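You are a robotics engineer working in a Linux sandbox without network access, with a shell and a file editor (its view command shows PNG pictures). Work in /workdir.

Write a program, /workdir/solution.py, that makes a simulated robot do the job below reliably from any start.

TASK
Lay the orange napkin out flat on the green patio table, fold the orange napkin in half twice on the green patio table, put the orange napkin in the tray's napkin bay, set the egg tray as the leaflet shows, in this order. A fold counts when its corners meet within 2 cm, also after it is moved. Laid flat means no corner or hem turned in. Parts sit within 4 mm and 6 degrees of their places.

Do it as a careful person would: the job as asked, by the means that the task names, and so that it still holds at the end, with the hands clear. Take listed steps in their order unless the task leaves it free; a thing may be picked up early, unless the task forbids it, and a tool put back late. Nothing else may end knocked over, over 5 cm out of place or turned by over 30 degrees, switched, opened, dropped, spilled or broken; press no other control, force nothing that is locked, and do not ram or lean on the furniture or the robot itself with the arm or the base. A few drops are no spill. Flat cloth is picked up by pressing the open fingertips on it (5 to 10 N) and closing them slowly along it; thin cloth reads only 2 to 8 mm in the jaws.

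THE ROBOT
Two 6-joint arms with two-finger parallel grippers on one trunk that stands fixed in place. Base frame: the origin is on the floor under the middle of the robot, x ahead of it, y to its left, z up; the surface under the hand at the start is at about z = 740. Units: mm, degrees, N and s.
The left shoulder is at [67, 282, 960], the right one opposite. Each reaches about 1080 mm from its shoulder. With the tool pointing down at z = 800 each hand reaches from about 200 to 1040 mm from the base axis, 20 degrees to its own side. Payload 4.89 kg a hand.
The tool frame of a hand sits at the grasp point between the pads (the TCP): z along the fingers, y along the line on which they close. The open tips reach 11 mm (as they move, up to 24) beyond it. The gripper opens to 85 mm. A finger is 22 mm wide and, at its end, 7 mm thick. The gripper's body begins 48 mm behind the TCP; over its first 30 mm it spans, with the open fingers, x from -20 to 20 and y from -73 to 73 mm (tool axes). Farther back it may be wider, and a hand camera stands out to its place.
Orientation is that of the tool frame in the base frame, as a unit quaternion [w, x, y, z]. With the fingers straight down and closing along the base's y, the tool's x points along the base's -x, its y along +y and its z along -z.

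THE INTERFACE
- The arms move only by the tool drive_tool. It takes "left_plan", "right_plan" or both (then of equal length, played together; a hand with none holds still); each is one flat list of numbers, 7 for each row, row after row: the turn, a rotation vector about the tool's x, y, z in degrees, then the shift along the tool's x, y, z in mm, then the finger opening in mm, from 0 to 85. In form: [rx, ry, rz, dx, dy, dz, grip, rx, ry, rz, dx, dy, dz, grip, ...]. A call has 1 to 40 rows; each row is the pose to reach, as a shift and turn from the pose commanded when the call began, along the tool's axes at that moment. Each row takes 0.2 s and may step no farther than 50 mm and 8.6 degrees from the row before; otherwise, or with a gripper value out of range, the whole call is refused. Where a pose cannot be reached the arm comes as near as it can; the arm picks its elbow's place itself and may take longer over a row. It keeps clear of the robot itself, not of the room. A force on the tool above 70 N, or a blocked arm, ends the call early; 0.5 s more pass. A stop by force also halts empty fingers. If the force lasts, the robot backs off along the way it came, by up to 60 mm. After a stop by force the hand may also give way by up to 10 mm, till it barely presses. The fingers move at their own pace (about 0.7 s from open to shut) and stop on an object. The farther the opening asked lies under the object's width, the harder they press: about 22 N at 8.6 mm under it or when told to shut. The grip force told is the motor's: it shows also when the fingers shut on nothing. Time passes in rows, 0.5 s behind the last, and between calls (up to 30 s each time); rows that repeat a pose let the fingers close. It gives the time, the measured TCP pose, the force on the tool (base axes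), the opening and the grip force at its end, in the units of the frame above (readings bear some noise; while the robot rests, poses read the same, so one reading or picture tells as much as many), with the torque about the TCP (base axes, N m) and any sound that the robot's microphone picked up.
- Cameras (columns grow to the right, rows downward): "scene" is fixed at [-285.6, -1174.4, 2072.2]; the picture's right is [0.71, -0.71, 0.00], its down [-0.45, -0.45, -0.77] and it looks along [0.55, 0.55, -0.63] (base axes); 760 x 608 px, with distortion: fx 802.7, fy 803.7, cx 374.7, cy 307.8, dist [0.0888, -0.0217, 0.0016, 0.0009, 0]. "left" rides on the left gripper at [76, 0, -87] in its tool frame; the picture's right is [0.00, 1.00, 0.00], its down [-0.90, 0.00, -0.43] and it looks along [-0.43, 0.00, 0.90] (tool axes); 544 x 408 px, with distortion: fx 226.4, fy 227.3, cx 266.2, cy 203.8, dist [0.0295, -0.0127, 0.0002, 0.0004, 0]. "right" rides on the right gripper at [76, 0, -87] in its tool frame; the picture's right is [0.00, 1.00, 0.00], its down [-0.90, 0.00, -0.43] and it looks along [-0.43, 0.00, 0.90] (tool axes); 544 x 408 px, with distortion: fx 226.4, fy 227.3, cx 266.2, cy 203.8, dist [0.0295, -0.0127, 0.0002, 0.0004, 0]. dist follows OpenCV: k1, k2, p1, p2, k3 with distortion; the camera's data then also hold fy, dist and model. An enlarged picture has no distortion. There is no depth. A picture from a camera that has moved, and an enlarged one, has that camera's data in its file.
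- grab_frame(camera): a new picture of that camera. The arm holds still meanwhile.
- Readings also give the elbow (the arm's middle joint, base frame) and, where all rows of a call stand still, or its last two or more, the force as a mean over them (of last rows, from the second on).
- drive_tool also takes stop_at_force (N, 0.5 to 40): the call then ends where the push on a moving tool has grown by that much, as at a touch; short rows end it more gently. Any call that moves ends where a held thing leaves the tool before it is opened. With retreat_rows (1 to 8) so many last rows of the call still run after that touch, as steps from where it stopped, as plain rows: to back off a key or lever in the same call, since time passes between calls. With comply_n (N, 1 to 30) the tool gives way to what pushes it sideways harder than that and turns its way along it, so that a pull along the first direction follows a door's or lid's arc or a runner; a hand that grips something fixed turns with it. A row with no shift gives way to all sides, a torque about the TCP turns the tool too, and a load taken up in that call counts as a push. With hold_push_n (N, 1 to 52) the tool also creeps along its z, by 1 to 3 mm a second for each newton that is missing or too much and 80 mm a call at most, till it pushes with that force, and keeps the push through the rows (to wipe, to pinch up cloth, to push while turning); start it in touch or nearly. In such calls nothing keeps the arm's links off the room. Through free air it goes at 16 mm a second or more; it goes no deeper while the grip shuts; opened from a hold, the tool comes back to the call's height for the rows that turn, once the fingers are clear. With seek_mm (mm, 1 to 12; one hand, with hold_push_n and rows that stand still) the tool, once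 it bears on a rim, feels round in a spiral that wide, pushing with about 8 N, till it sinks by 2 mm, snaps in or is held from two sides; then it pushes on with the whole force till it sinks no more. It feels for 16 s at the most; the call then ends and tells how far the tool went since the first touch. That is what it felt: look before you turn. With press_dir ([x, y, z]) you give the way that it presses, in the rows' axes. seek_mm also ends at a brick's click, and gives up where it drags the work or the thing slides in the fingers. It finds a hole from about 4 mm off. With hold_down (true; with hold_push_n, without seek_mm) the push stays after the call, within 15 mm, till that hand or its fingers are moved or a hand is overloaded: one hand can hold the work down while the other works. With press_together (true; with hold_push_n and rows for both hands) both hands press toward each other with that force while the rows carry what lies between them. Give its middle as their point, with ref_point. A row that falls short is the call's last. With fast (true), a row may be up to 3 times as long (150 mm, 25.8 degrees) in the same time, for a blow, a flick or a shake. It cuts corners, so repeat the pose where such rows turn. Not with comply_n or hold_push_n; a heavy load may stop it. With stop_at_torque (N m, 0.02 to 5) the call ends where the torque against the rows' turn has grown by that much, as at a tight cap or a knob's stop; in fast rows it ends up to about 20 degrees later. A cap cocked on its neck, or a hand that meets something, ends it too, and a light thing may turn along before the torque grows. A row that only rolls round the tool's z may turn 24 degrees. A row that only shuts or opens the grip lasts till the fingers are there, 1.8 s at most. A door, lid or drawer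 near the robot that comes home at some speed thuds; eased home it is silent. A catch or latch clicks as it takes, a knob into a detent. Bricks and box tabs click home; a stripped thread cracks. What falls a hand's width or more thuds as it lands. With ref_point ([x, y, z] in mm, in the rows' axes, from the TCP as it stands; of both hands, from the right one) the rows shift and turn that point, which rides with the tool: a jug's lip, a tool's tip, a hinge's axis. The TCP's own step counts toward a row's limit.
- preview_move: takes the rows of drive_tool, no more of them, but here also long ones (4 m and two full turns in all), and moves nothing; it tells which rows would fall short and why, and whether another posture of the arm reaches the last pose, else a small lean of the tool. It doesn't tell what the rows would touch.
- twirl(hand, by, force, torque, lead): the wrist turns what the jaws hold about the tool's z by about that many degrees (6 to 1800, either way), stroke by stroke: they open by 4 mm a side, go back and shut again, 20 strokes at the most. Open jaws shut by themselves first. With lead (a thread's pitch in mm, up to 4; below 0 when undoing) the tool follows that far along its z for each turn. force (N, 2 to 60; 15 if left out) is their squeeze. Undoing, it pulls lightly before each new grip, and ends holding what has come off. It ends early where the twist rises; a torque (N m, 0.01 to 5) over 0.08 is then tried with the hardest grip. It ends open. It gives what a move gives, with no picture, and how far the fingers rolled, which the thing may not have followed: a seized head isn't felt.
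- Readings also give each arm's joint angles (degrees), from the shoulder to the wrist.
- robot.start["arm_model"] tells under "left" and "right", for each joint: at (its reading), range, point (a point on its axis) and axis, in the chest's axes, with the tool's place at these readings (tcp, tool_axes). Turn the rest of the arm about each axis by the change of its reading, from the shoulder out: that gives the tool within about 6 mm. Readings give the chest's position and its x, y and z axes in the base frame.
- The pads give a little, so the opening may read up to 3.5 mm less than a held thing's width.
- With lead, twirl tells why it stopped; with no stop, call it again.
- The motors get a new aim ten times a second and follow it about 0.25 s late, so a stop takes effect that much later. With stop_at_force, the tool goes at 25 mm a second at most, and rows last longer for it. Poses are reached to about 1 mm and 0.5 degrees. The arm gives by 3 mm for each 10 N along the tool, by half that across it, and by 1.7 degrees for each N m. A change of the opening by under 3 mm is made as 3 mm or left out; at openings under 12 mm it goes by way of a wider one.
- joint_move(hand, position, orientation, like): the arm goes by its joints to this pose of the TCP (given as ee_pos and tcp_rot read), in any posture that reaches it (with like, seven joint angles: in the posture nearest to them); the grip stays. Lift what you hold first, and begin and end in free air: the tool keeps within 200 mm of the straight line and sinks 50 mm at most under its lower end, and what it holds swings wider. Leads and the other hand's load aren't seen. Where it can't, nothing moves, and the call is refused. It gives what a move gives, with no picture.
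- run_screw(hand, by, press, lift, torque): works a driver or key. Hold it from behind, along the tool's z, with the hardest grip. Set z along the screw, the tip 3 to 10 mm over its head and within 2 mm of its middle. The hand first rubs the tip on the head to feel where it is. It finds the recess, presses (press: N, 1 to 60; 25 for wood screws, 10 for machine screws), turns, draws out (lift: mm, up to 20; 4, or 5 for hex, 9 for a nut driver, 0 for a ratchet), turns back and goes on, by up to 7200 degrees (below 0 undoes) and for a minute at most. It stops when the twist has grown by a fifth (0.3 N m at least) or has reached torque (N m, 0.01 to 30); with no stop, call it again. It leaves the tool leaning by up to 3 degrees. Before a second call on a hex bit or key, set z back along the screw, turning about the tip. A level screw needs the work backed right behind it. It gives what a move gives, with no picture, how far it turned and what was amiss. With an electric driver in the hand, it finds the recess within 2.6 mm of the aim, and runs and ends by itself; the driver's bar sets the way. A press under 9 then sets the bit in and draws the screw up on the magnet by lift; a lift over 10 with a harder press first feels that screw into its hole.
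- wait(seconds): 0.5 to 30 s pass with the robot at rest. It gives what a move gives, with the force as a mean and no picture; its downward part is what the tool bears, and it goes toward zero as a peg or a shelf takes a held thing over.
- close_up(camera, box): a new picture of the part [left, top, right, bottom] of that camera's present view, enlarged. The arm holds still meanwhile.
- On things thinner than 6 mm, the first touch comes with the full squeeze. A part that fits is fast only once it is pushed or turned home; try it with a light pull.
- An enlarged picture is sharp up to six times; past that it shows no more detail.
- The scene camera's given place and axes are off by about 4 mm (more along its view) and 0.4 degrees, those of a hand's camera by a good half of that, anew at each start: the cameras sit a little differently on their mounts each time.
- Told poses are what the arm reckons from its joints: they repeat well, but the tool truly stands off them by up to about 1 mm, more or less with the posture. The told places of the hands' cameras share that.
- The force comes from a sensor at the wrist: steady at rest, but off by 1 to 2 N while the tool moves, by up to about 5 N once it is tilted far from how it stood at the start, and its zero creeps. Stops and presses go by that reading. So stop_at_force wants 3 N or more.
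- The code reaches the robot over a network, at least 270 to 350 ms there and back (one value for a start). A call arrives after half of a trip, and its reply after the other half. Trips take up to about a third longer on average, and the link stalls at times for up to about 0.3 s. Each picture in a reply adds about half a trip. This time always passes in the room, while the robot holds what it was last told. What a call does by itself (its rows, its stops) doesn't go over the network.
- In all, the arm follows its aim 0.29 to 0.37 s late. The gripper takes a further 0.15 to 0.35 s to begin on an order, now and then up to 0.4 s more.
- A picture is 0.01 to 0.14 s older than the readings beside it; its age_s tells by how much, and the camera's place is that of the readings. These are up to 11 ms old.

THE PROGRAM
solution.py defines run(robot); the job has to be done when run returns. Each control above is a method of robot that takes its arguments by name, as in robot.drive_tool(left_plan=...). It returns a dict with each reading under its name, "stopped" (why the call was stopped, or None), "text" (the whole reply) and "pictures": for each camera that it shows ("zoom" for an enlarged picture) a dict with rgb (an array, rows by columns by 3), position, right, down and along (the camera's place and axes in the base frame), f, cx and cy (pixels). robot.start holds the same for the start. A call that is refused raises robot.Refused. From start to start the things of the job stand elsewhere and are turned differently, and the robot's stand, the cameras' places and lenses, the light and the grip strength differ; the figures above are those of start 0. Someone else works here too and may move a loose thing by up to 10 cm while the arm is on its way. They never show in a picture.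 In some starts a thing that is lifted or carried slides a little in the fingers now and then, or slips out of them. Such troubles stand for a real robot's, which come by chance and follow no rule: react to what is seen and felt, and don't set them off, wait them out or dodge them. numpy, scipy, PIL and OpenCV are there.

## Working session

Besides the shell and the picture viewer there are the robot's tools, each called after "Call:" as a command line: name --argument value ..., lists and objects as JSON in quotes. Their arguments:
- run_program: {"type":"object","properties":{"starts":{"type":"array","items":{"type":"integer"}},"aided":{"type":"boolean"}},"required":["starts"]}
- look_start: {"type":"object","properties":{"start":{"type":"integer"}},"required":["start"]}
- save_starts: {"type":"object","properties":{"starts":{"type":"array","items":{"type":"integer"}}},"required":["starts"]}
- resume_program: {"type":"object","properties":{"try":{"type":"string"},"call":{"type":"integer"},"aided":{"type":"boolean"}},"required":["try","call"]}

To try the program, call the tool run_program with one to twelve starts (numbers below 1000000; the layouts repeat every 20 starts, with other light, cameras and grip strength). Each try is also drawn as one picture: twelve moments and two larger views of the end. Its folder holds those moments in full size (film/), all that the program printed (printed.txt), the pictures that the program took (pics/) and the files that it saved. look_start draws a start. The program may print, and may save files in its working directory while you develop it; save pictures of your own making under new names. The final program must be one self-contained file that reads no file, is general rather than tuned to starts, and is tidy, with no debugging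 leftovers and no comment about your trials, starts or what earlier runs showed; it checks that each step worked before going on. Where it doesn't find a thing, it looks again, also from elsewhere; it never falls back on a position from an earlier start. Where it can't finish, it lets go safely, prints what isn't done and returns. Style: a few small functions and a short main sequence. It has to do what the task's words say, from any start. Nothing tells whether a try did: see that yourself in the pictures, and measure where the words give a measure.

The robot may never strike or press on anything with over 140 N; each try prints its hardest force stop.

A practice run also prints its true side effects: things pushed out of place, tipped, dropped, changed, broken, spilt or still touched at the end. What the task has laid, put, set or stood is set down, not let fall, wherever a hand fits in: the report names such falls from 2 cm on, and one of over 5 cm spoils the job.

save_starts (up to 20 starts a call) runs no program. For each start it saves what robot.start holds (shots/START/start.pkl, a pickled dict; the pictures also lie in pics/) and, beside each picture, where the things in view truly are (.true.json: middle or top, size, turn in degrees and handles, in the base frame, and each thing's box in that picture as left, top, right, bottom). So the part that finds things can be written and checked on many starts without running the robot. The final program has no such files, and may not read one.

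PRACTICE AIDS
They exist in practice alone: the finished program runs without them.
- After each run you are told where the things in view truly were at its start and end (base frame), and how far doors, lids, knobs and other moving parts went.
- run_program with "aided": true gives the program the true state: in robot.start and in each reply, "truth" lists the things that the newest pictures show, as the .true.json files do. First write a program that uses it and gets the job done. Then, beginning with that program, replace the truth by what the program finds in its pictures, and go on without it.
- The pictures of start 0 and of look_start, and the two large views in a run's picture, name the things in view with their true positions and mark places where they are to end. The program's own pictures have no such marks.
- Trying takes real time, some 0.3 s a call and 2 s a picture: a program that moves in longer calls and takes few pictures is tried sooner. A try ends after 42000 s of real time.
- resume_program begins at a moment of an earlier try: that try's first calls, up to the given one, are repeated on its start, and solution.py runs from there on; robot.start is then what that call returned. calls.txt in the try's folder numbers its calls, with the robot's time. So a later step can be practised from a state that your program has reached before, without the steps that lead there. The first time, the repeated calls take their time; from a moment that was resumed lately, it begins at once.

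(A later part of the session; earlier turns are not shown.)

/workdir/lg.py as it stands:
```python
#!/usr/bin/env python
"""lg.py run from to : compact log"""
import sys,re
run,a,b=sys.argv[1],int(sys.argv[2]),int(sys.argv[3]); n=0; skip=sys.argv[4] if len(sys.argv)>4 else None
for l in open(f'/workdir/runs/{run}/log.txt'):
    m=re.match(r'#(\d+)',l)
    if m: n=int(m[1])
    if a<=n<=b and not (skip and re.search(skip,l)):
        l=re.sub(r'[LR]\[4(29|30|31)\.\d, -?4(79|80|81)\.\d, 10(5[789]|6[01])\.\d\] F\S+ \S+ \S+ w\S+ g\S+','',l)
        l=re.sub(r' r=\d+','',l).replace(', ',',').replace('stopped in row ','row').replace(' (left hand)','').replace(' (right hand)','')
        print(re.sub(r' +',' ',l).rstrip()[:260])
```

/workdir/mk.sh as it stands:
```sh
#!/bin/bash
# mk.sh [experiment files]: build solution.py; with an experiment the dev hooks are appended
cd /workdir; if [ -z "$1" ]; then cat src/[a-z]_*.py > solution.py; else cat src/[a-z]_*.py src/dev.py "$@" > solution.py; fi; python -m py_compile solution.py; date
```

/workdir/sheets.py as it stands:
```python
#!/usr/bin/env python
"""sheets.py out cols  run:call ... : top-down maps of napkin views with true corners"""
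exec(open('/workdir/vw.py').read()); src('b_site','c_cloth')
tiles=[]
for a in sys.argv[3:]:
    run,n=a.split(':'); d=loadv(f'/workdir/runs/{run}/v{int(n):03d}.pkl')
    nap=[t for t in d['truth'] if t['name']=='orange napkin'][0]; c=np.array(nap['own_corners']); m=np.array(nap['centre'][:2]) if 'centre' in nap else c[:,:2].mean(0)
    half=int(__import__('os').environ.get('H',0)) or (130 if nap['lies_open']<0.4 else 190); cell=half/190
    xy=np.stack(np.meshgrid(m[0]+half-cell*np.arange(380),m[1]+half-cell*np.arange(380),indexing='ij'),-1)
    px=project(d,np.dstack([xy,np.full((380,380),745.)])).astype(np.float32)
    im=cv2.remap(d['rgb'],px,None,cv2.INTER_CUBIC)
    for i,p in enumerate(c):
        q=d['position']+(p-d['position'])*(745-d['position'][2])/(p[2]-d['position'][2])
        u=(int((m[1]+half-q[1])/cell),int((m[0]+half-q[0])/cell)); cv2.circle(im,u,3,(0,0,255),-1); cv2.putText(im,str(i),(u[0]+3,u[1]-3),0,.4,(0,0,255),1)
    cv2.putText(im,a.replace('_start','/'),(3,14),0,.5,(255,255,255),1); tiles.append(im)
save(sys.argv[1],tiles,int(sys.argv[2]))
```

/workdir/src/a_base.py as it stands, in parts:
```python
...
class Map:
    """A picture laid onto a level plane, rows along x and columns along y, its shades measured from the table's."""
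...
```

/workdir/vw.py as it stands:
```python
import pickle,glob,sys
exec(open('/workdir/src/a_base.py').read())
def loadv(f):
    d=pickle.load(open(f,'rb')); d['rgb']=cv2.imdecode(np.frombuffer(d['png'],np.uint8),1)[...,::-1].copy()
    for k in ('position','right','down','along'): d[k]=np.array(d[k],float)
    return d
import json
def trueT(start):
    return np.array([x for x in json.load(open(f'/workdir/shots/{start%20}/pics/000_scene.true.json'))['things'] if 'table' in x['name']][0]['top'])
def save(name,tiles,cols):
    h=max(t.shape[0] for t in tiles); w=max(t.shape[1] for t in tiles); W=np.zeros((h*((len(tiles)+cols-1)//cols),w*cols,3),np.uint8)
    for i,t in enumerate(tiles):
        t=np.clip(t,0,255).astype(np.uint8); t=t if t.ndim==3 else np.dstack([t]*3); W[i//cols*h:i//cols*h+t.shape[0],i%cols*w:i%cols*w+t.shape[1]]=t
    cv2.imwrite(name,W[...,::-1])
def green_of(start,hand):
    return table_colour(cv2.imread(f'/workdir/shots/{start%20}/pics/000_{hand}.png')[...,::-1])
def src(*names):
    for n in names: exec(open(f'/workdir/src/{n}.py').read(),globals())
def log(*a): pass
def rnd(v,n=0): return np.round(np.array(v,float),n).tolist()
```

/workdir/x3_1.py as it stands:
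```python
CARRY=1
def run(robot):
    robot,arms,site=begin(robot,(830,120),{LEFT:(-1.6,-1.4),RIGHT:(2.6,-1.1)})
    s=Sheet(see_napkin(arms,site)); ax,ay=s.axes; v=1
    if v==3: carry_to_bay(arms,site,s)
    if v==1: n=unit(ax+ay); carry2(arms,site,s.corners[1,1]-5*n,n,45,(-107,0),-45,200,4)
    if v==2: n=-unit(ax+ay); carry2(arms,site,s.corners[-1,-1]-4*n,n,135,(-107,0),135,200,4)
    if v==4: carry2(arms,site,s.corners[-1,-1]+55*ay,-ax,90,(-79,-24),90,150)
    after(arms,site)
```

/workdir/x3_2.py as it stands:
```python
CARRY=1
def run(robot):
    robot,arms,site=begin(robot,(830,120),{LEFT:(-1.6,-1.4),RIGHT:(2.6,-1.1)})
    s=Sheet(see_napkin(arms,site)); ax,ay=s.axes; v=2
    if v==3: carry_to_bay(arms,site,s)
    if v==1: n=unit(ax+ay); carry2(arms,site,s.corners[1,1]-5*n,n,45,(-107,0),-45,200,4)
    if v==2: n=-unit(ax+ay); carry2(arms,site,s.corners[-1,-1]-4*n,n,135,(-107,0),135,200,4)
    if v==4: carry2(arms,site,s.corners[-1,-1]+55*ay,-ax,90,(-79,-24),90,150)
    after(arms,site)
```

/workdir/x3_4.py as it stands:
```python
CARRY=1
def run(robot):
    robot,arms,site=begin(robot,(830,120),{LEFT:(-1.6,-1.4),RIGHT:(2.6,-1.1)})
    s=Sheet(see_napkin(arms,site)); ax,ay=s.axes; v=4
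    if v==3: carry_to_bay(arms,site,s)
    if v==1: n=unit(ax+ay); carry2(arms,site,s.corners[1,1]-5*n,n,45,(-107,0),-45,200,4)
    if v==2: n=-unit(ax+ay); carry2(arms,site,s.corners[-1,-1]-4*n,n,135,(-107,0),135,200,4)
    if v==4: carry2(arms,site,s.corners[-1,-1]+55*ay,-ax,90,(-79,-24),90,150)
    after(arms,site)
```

Call:
resume_program --try "020_start10" --call 196 --aided true

```text
start 10: the program ran to its end; ended at 540 s after 21 calls; force stops 0; side effects: none; picture: runs/021_start10/film.png
truly, at the start (base frame, mm): orange napkin middle [737.0, 188.0, 760.0], its own corners [[707.0, 221.0, 741.0], [647.0, 138.0, 746.0], [801.0, 136.0, 741.0], [855.0, 250.0, 741.0]], 27% lying open; green patio table top [830.0, 120.0, 740.0], turned -90.0 degrees; tray's napkin bay top [749.0, 458.0, 746.0], turned -90.0 degrees; egg cup middle [663.0, -272.0, 762.0], turned 178.0 degrees; boiled egg middle [717.0, -127.0, 768.0], turned -30.0 degrees; egg cup middle [828.0, -41.0, 762.0], turned -64.0 degrees; boiled egg middle [569.0, -36.0, 768.0], turned -64.0 degrees; salt pot middle [700.0, -61.0, 767.0], turned 33.0 degrees; pepper pot middle [586.0, -136.0, 767.0], turned 97.0 degrees; honey pot middle [918.0, -87.0, 762.0], turned -10.0 degrees; honey pot lid middle [602.0, -399.0, 756.0], turned -1.0 degrees; egg tray middle [688.0, 458.0, 753.0], turned -90.0 degrees
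truly, at the end (base frame, mm): orange napkin middle [746.0, 457.0, 749.0], its own corners [[667.0, 384.0, 747.0], [669.0, 386.0, 747.0], [665.0, 406.0, 764.0], [668.0, 391.0, 763.0]], 26% lying open; green patio table top [830.0, 120.0, 740.0], turned -90.0 degrees; tray's napkin bay top [749.0, 458.0, 746.0], turned -90.0 degrees; egg cup middle [663.0, -272.0, 762.0], turned 178.0 degrees; boiled egg middle [707.0, -196.0, 760.0], turned -4.0 degrees; egg cup middle [898.0, -283.0, 762.0], turned -64.0 degrees; boiled egg middle [730.0, -326.0, 768.0], turned -64.0 degrees; salt pot middle [563.0, -270.0, 767.0], turned 92.0 degrees; pepper pot middle [590.0, -186.0, 767.0], turned 112.0 degrees; honey pot middle [899.0, -185.0, 762.0], turned -10.0 degrees; honey pot lid middle [602.0, -399.0, 756.0], turned -1.0 degrees; egg tray middle [688.0, 458.0, 753.0], turned -90.0 degrees; divider board middle [635.0, -613.0, 776.0], turned -90.0 degrees; cane plate middle [548.0, -660.0, 757.0], turned -90.0 degrees; divider board middle [635.0, -707.0, 776.0], turned -90.0 degrees; grooved shelf board middle [685.0, -660.0, 776.0], turned -90.0 degrees
BAY [[667,384,747],[669,386,747],[665,406,764],[668,391,763]] xy 22 3d 28 top 766.0
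```

```bash
cd /workdir && ./mk.sh xlib3.py x3_1.py
```

```text
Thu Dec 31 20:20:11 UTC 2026
```

Call:
resume_program --try "020_start10" --call 196 --aided true

```text
start 10: the program ran to its end; ended at 544 s after 21 calls; force stops 0; side effects: none; picture: runs/022_start10/film.png
truly, at the start (base frame, mm): orange napkin middle [737.0, 188.0, 760.0], its own corners [[707.0, 221.0, 741.0], [647.0, 138.0, 746.0], [801.0, 136.0, 741.0], [855.0, 250.0, 741.0]], 27% lying open; green patio table top [830.0, 120.0, 740.0], turned -90.0 degrees; tray's napkin bay top [749.0, 458.0, 746.0], turned -90.0 degrees; egg cup middle [663.0, -272.0, 762.0], turned 178.0 degrees; boiled egg middle [717.0, -127.0, 768.0], turned -30.0 degrees; egg cup middle [828.0, -41.0, 762.0], turned -64.0 degrees; boiled egg middle [569.0, -36.0, 768.0], turned -64.0 degrees; salt pot middle [700.0, -61.0, 767.0], turned 33.0 degrees; pepper pot middle [586.0, -136.0, 767.0], turned 97.0 degrees; honey pot middle [918.0, -87.0, 762.0], turned -10.0 degrees; honey pot lid middle [602.0, -399.0, 756.0], turned -1.0 degrees; egg tray middle [688.0, 458.0, 753.0], turned -90.0 degrees
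truly, at the end (base frame, mm): orange napkin middle [743.0, 465.0, 750.0], its own corners [[660.0, 398.0, 747.0], [652.0, 414.0, 747.0], [668.0, 395.0, 761.0], [667.0, 393.0, 762.0]], 27% lying open; green patio table top [830.0, 120.0, 740.0], turned -90.0 degrees; tray's napkin bay top [749.0, 458.0, 746.0], turned -90.0 degrees; egg cup middle [663.0, -272.0, 762.0], turned 178.0 degrees; boiled egg middle [707.0, -196.0, 760.0], turned -4.0 degrees; egg cup middle [898.0, -283.0, 762.0], turned -64.0 degrees; boiled egg middle [730.0, -326.0, 768.0], turned -64.0 degrees; salt pot middle [563.0, -270.0, 767.0], turned 92.0 degrees; pepper pot middle [590.0, -186.0, 767.0], turned 112.0 degrees; honey pot middle [899.0, -185.0, 762.0], turned -10.0 degrees; honey pot lid middle [602.0, -399.0, 756.0], turned -1.0 degrees; egg tray middle [688.0, 458.0, 753.0], turned -90.0 degrees; divider board middle [635.0, -613.0, 776.0], turned -90.0 degrees; cane plate middle [548.0, -660.0, 757.0], turned -90.0 degrees; divider board middle [635.0, -707.0, 776.0], turned -90.0 degrees; grooved shelf board middle [685.0, -660.0, 776.0], turned -90.0 degrees
pinched w2.8 [[513,-18,741],[514,-18,741],[513,-16,757],[513,-17,757]] xy 2 3d 16 top 758.0
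hanging [[577,335,770],[572,350,774],[541,297,780],[564,320,774]] xy 61 3d 62 top 976.0
laid [[660,398,747],[652,414,748],[668,395,761],[667,393,762]] xy 26 3d 29 top 778.0
BAY [[660,398,747],[652,414,747],[668,395,761],[667,393,762]] xy 26 3d 30 top 770.0
```

```bash
cd /workdir && ./mk.sh xlib3.py x3_2.py
```

```text
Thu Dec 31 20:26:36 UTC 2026
```

Call:
resume_program --try "020_start10" --call 196 --aided true

```text
start 10: the program ran to its end; ended at 547 s after 21 calls; force stops 0; side effects: none; picture: runs/023_start10/film.png
truly, at the start (base frame, mm): orange napkin middle [737.0, 188.0, 760.0], its own corners [[707.0, 221.0, 741.0], [647.0, 138.0, 746.0], [801.0, 136.0, 741.0], [855.0, 250.0, 741.0]], 27% lying open; green patio table top [830.0, 120.0, 740.0], turned -90.0 degrees; tray's napkin bay top [749.0, 458.0, 746.0], turned -90.0 degrees; egg cup middle [663.0, -272.0, 762.0], turned 178.0 degrees; boiled egg middle [717.0, -127.0, 768.0], turned -30.0 degrees; egg cup middle [828.0, -41.0, 762.0], turned -64.0 degrees; boiled egg middle [569.0, -36.0, 768.0], turned -64.0 degrees; salt pot middle [700.0, -61.0, 767.0], turned 33.0 degrees; pepper pot middle [586.0, -136.0, 767.0], turned 97.0 degrees; honey pot middle [918.0, -87.0, 762.0], turned -10.0 degrees; honey pot lid middle [602.0, -399.0, 756.0], turned -1.0 degrees; egg tray middle [688.0, 458.0, 753.0], turned -90.0 degrees
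truly, at the end (base frame, mm): orange napkin middle [754.0, 396.0, 754.0], its own corners [[705.0, 277.0, 743.0], [709.0, 288.0, 741.0], [673.0, 537.0, 755.0], [679.0, 537.0, 749.0]], 35% lying open; green patio table top [830.0, 120.0, 740.0], turned -90.0 degrees; tray's napkin bay top [749.0, 458.0, 746.0], turned -90.0 degrees; egg cup middle [663.0, -272.0, 762.0], turned 178.0 degrees; boiled egg middle [707.0, -196.0, 760.0], turned -4.0 degrees; egg cup middle [898.0, -283.0, 762.0], turned -64.0 degrees; boiled egg middle [730.0, -326.0, 768.0], turned -64.0 degrees; salt pot middle [563.0, -270.0, 767.0], turned 92.0 degrees; pepper pot middle [590.0, -186.0, 767.0], turned 112.0 degrees; honey pot middle [899.0, -185.0, 762.0], turned -10.0 degrees; honey pot lid middle [602.0, -399.0, 756.0], turned -1.0 degrees; egg tray middle [688.0, 458.0, 753.0], turned -90.0 degrees; divider board middle [635.0, -613.0, 776.0], turned -90.0 degrees; cane plate middle [548.0, -660.0, 757.0], turned -90.0 degrees; divider board middle [635.0, -707.0, 776.0], turned -90.0 degrees; grooved shelf board middle [685.0, -660.0, 776.0], turned -90.0 degrees
pinched w2.0 [[533,3,742],[532,1,740],[530,2,761],[529,4,756]] xy 4 3d 21 top 761.0
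hanging [[494,-58,747],[497,-48,743],[518,-10,865],[517,-8,860]] xy 55 3d 130 top 865.0
laid [[705,277,743],[709,288,741],[685,523,780],[690,526,775]] xy 249 3d 251 top 784.0
BAY [[705,277,743],[709,288,741],[673,537,755],[679,537,749]] xy 262 3d 262 top 782.0
```

```bash
cd /workdir && ./mk.sh xlib3.py x3_4.py
```

```text
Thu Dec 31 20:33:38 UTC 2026
```

Call:
resume_program --try "020_start10" --call 196 --aided true

```text
start 10: the program ran to its end; ended at 544 s after 21 calls; force stops 0; side effects: none; picture: runs/024_start10/film.png
truly, at the start (base frame, mm): orange napkin middle [737.0, 188.0, 760.0], its own corners [[707.0, 221.0, 741.0], [647.0, 138.0, 746.0], [801.0, 136.0, 741.0], [855.0, 250.0, 741.0]], 27% lying open; green patio table top [830.0, 120.0, 740.0], turned -90.0 degrees; tray's napkin bay top [749.0, 458.0, 746.0], turned -90.0 degrees; egg cup middle [663.0, -272.0, 762.0], turned 178.0 degrees; boiled egg middle [717.0, -127.0, 768.0], turned -30.0 degrees; egg cup middle [828.0, -41.0, 762.0], turned -64.0 degrees; boiled egg middle [569.0, -36.0, 768.0], turned -64.0 degrees; salt pot middle [700.0, -61.0, 767.0], turned 33.0 degrees; pepper pot middle [586.0, -136.0, 767.0], turned 97.0 degrees; honey pot middle [918.0, -87.0, 762.0], turned -10.0 degrees; honey pot lid middle [602.0, -399.0, 756.0], turned -1.0 degrees; egg tray middle [688.0, 458.0, 753.0], turned -90.0 degrees
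truly, at the end (base frame, mm): orange napkin middle [731.0, 458.0, 755.0], its own corners [[688.0, 541.0, 746.0], [702.0, 538.0, 746.0], [686.0, 553.0, 757.0], [683.0, 552.0, 753.0]], 23% lying open; green patio table top [830.0, 120.0, 740.0], turned -90.0 degrees; tray's napkin bay top [749.0, 458.0, 746.0], turned -90.0 degrees; egg cup middle [663.0, -272.0, 762.0], turned 178.0 degrees; boiled egg middle [707.0, -196.0, 760.0], turned -4.0 degrees; egg cup middle [898.0, -283.0, 762.0], turned -64.0 degrees; boiled egg middle [730.0, -326.0, 768.0], turned -64.0 degrees; salt pot middle [563.0, -270.0, 767.0], turned 92.0 degrees; pepper pot middle [590.0, -186.0, 767.0], turned 112.0 degrees; honey pot middle [899.0, -185.0, 762.0], turned -10.0 degrees; honey pot lid middle [602.0, -399.0, 756.0], turned -1.0 degrees; egg tray middle [688.0, 458.0, 753.0], turned -90.0 degrees; divider board middle [635.0, -613.0, 776.0], turned -90.0 degrees; cane plate middle [548.0, -660.0, 757.0], turned -90.0 degrees; divider board middle [635.0, -707.0, 776.0], turned -90.0 degrees; grooved shelf board middle [685.0, -660.0, 776.0], turned -90.0 degrees
pinched w3.2 [[534,-2,756],[534,-7,743],[524,3,781],[518,4,770]] xy 19 3d 41 top 781.0
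hanging [[689,262,917],[696,259,898],[685,274,938],[693,277,931]] xy 19 3d 44 top 938.0
laid [[689,524,770],[696,517,752],[689,535,797],[691,540,780]] xy 24 3d 49 top 797.0
BAY [[688,541,746],[702,538,746],[686,553,757],[683,552,753]] xy 24 3d 25 top 776.0
```

```bash
cd /workdir; A=""; for r in 021 022 023 024; do grep -h "level" runs/${r}_start10/log.txt | tr '\n' ' '; echo; n=$(ls runs/${r}_start10/v*.pkl | tail -1 | sed 's/.*v0*\([0-9]*\).pkl/\1/'); A="$A ${r}_start10:$n"; done; H=130 ./sheets.py v/a.png 4 $A; ./lg.py 021_start10 6 20 'release|bring' | cut -c1-200
```

```text
   level 3.2 21 [-3.4, 1.7, 14.1]    level 2.77 16 [-4.0, 1.8, 14.3]    level 2.46 17 [-6.4, 1.7, 15.0]    level 2.14 13 [-5.5, 1.2, 15.0] 
   level 3.2 16 [-3.0, 2.0, 14.4]    level 2.9 23 [-1.8, 3.5, 14.2]    level 2.43 20 [-1.7, 3.8, 14.0]    level 2.03 10 [-3.7, 4.5, 14.3] 
   level 3.2 17 [-3.8, 0.7, 13.6]    level 2.88 18 [-4.3, 0.7, 14.4]    level 2.53 12 [-4.3, -0.5, 12.2] 
   level 3.2 24 [-3.6, 0.1, 14.4]    level 2.71 24 [-1.9, -1.7, 14.2]    level 2.22 20 [-1.8, -1.5, 13.2]    level 1.81 8 [-0.9, -3.5, 13.3] 
#6 pinch t=500.4 L[576.6,125.9,801.0] F[0.7,-0.6,0.1] w38.0 g0.0 [[513,-20,741],[514,-19,741],[512,-18,757],[512,-19,757]] M[0.1,0.09,0.02]
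#7 pinch t=503.7 L[575.7,126.3,764.4] F[0.2,-0.4,0.9] w38.0 g0.0 STOP row11: touch [[513,-20,741],[514,-19,741],[512,-18,757],[512,-19,757]] M[0.05,0.07,0.02]
#8 pinch t=505.9 L[575.6,127.0,763.7] F[-2.7,1.1,14.2] w38.5 g2.9 [[513,-20,741],[514,-19,741],[512,-18,757],[512,-19,757]] M[0.43,0.23,0.02]
 level 3.2 21 [-3.4,1.7,14.1]
#9 pinch t=508.2 L[575.8,126.8,763.7] F[-3.3,1.2,14.4] w38.5 g3.1 [[513,-20,741],[514,-19,741],[512,-18,757],[512,-19,757]] M[0.38,0.13,0.09]
 level 2.77 16 [-4.0,1.8,14.3]
#10 pinch t=510.4 L[575.9,125.9,763.9] F[-5.7,1.1,15.1] w38.5 g2.6 [[513,-20,741],[514,-19,741],[512,-18,757],[512,-19,757]] M[0.39,0.25,0.16]
 level 2.46 17 [-6.4,1.7,15.0]
#11 pinch t=512.6 L[575.9,126.2,763.8] F[-4.8,0.6,15.1] w38.5 g1.9 [[513,-20,741],[514,-19,741],[512,-18,757],[512,-19,757]] M[0.31,0.35,0.07]
 level 2.14 13 [-5.5,1.2,15.0]
#12 pinch t=516.3 L[578.7,110.5,765.3] F[0.1,3.1,13.1] w4.8 g12.2 [[507,-15,741],[509,-14,741],[506,-13,757],[507,-14,757]] M[-0.01,0.14,0.01]
#13 pinch t=517.9 L[578.7,110.5,765.3] F[0.0,2.9,13.2] w4.8 g11.9 [[507,-15,741],[509,-14,741],[506,-13,757],[507,-14,757]] M[0.01,0.12,0.02]
#14 carry_to_bay t=522.4 L[750.2,274.3,856.5] F[0.2,-0.8,-0.4] w2.5 g41.6 [[644,236,741],[646,236,741],[646,246,754],[645,238,756]]
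#15 carry_to_bay t=527.1 L[748.8,529.6,782.8] F[0.5,-0.8,-0.6] w2.5 g41.6 [[667,384,747],[669,386,747],[665,406,764],[668,391,763]]
#16 slip_off t=528.7 L[748.9,523.1,786.1] F[0.2,-0.2,-0.7] w28.5 g0.0 [[667,384,747],[669,386,747],[665,406,764],[668,391,763]]
#17 slip_off t=531.3 L[748.8,536.0,898.6] F[0.4,-0.6,-1.0] w28.5 g0.0 [[667,384,747],[669,386,747],[665,406,764],[668,391,763]]
```

View /workdir/v/a.png

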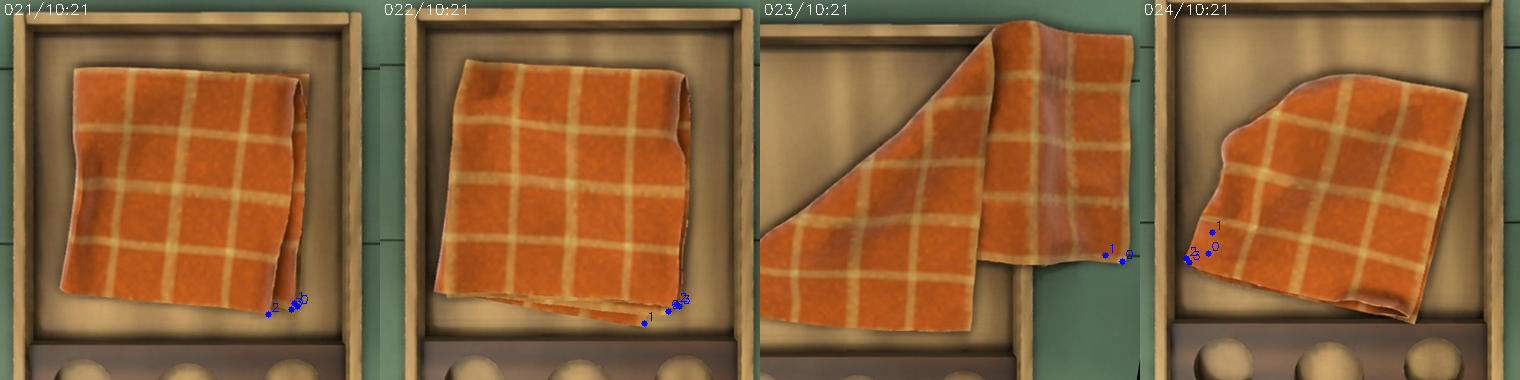

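```bash
cd /workdir
cat vw.py; python - <<'EOF'
exec(open('/workdir/vw.py').read()); src('b_site','c_cloth')
T=[]
for run,n,lo in (('018_start10',124,(490,-35)),('021_start10',21,(640,360)),('018_start19',159,(555,195))):
    d=loadv(f'/workdir/runs/{run}/v{n:03d}.pkl'); m=Map(d,lo,np.array(lo)+(340 if n==124 else 200),745 if n==124 else 750,0.68 if n==124 else 0.4)
    for f in (m.red-np.median(m.red[m.red>.4]),):
        T.append(np.dstack([np.clip(128-500*f,0,255).astype(np.uint8)]*3)[:500,:500])
save('v/a.png',T,3)
EOF
```

```text
import pickle,glob,sys
exec(open('/workdir/src/a_base.py').read())
def loadv(f):
    d=pickle.load(open(f,'rb')); d['rgb']=cv2.imdecode(np.frombuffer(d['png'],np.uint8),1)[...,::-1].copy()
    for k in ('position','right','down','along'): d[k]=np.array(d[k],float)
    return d
import json
def trueT(start):
    return np.array([x for x in json.load(open(f'/workdir/shots/{start%20}/pics/000_scene.true.json'))['things'] if 'table' in x['name']][0]['top'])
def save(name,tiles,cols):
    h=max(t.shape[0] for t in tiles); w=max(t.shape[1] for t in tiles); W=np.zeros((h*((len(tiles)+cols-1)//cols),w*cols,3),np.uint8)
    for i,t in enumerate(tiles):
        t=np.clip(t,0,255).astype(np.uint8); t=t if t.ndim==3 else np.dstack([t]*3); W[i//cols*h:i//cols*h+t.shape[0],i%cols*w:i%cols*w+t.shape[1]]=t
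    cv2.imwrite(name,W[...,::-1])
def green_of(start,hand):
    return table_colour(cv2.imread(f'/workdir/shots/{start%20}/pics/000_{hand}.png')[...,::-1])
def src(*names):
    for n in names: exec(open(f'/workdir/src/{n}.py').read(),globals())
def log(*a): pass
def rnd(v,n=0): return np.round(np.array(v,float),n).tolist()
```

View /workdir/v/a.png

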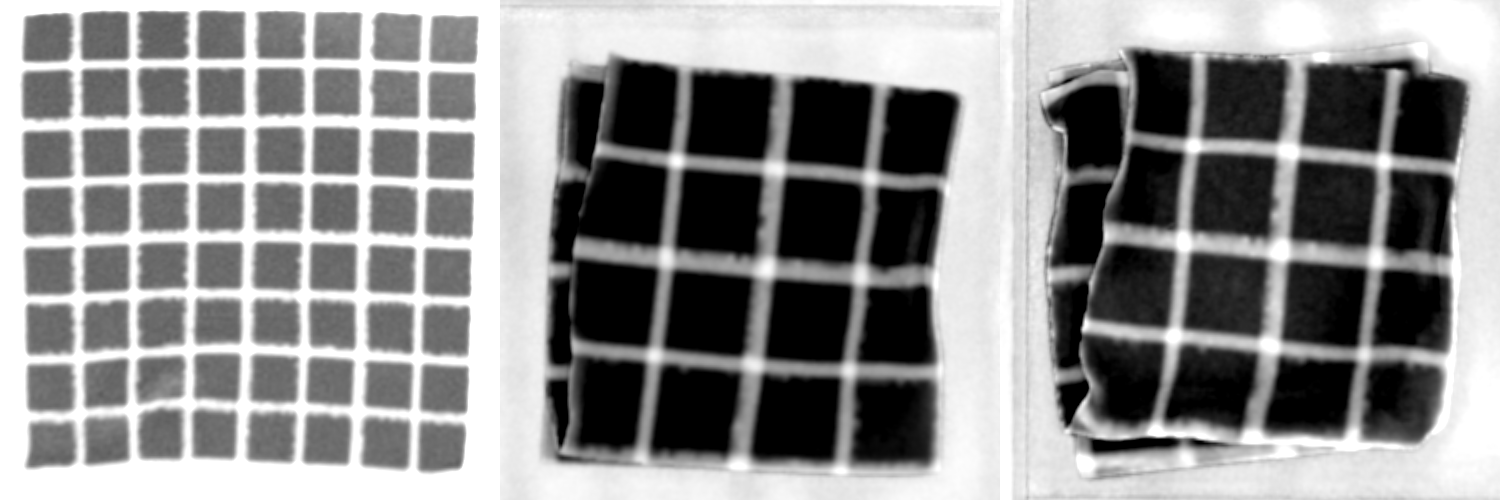

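```bash
cd /workdir; wc -l src/*.py
```

```text
  325 src/a_base.py
  141 src/b_site.py
  273 src/c_cloth.py
  175 src/d_fold.py
   46 src/dev.py
  353 src/e_parts.py
   26 src/f_main.py
 1339 total
```

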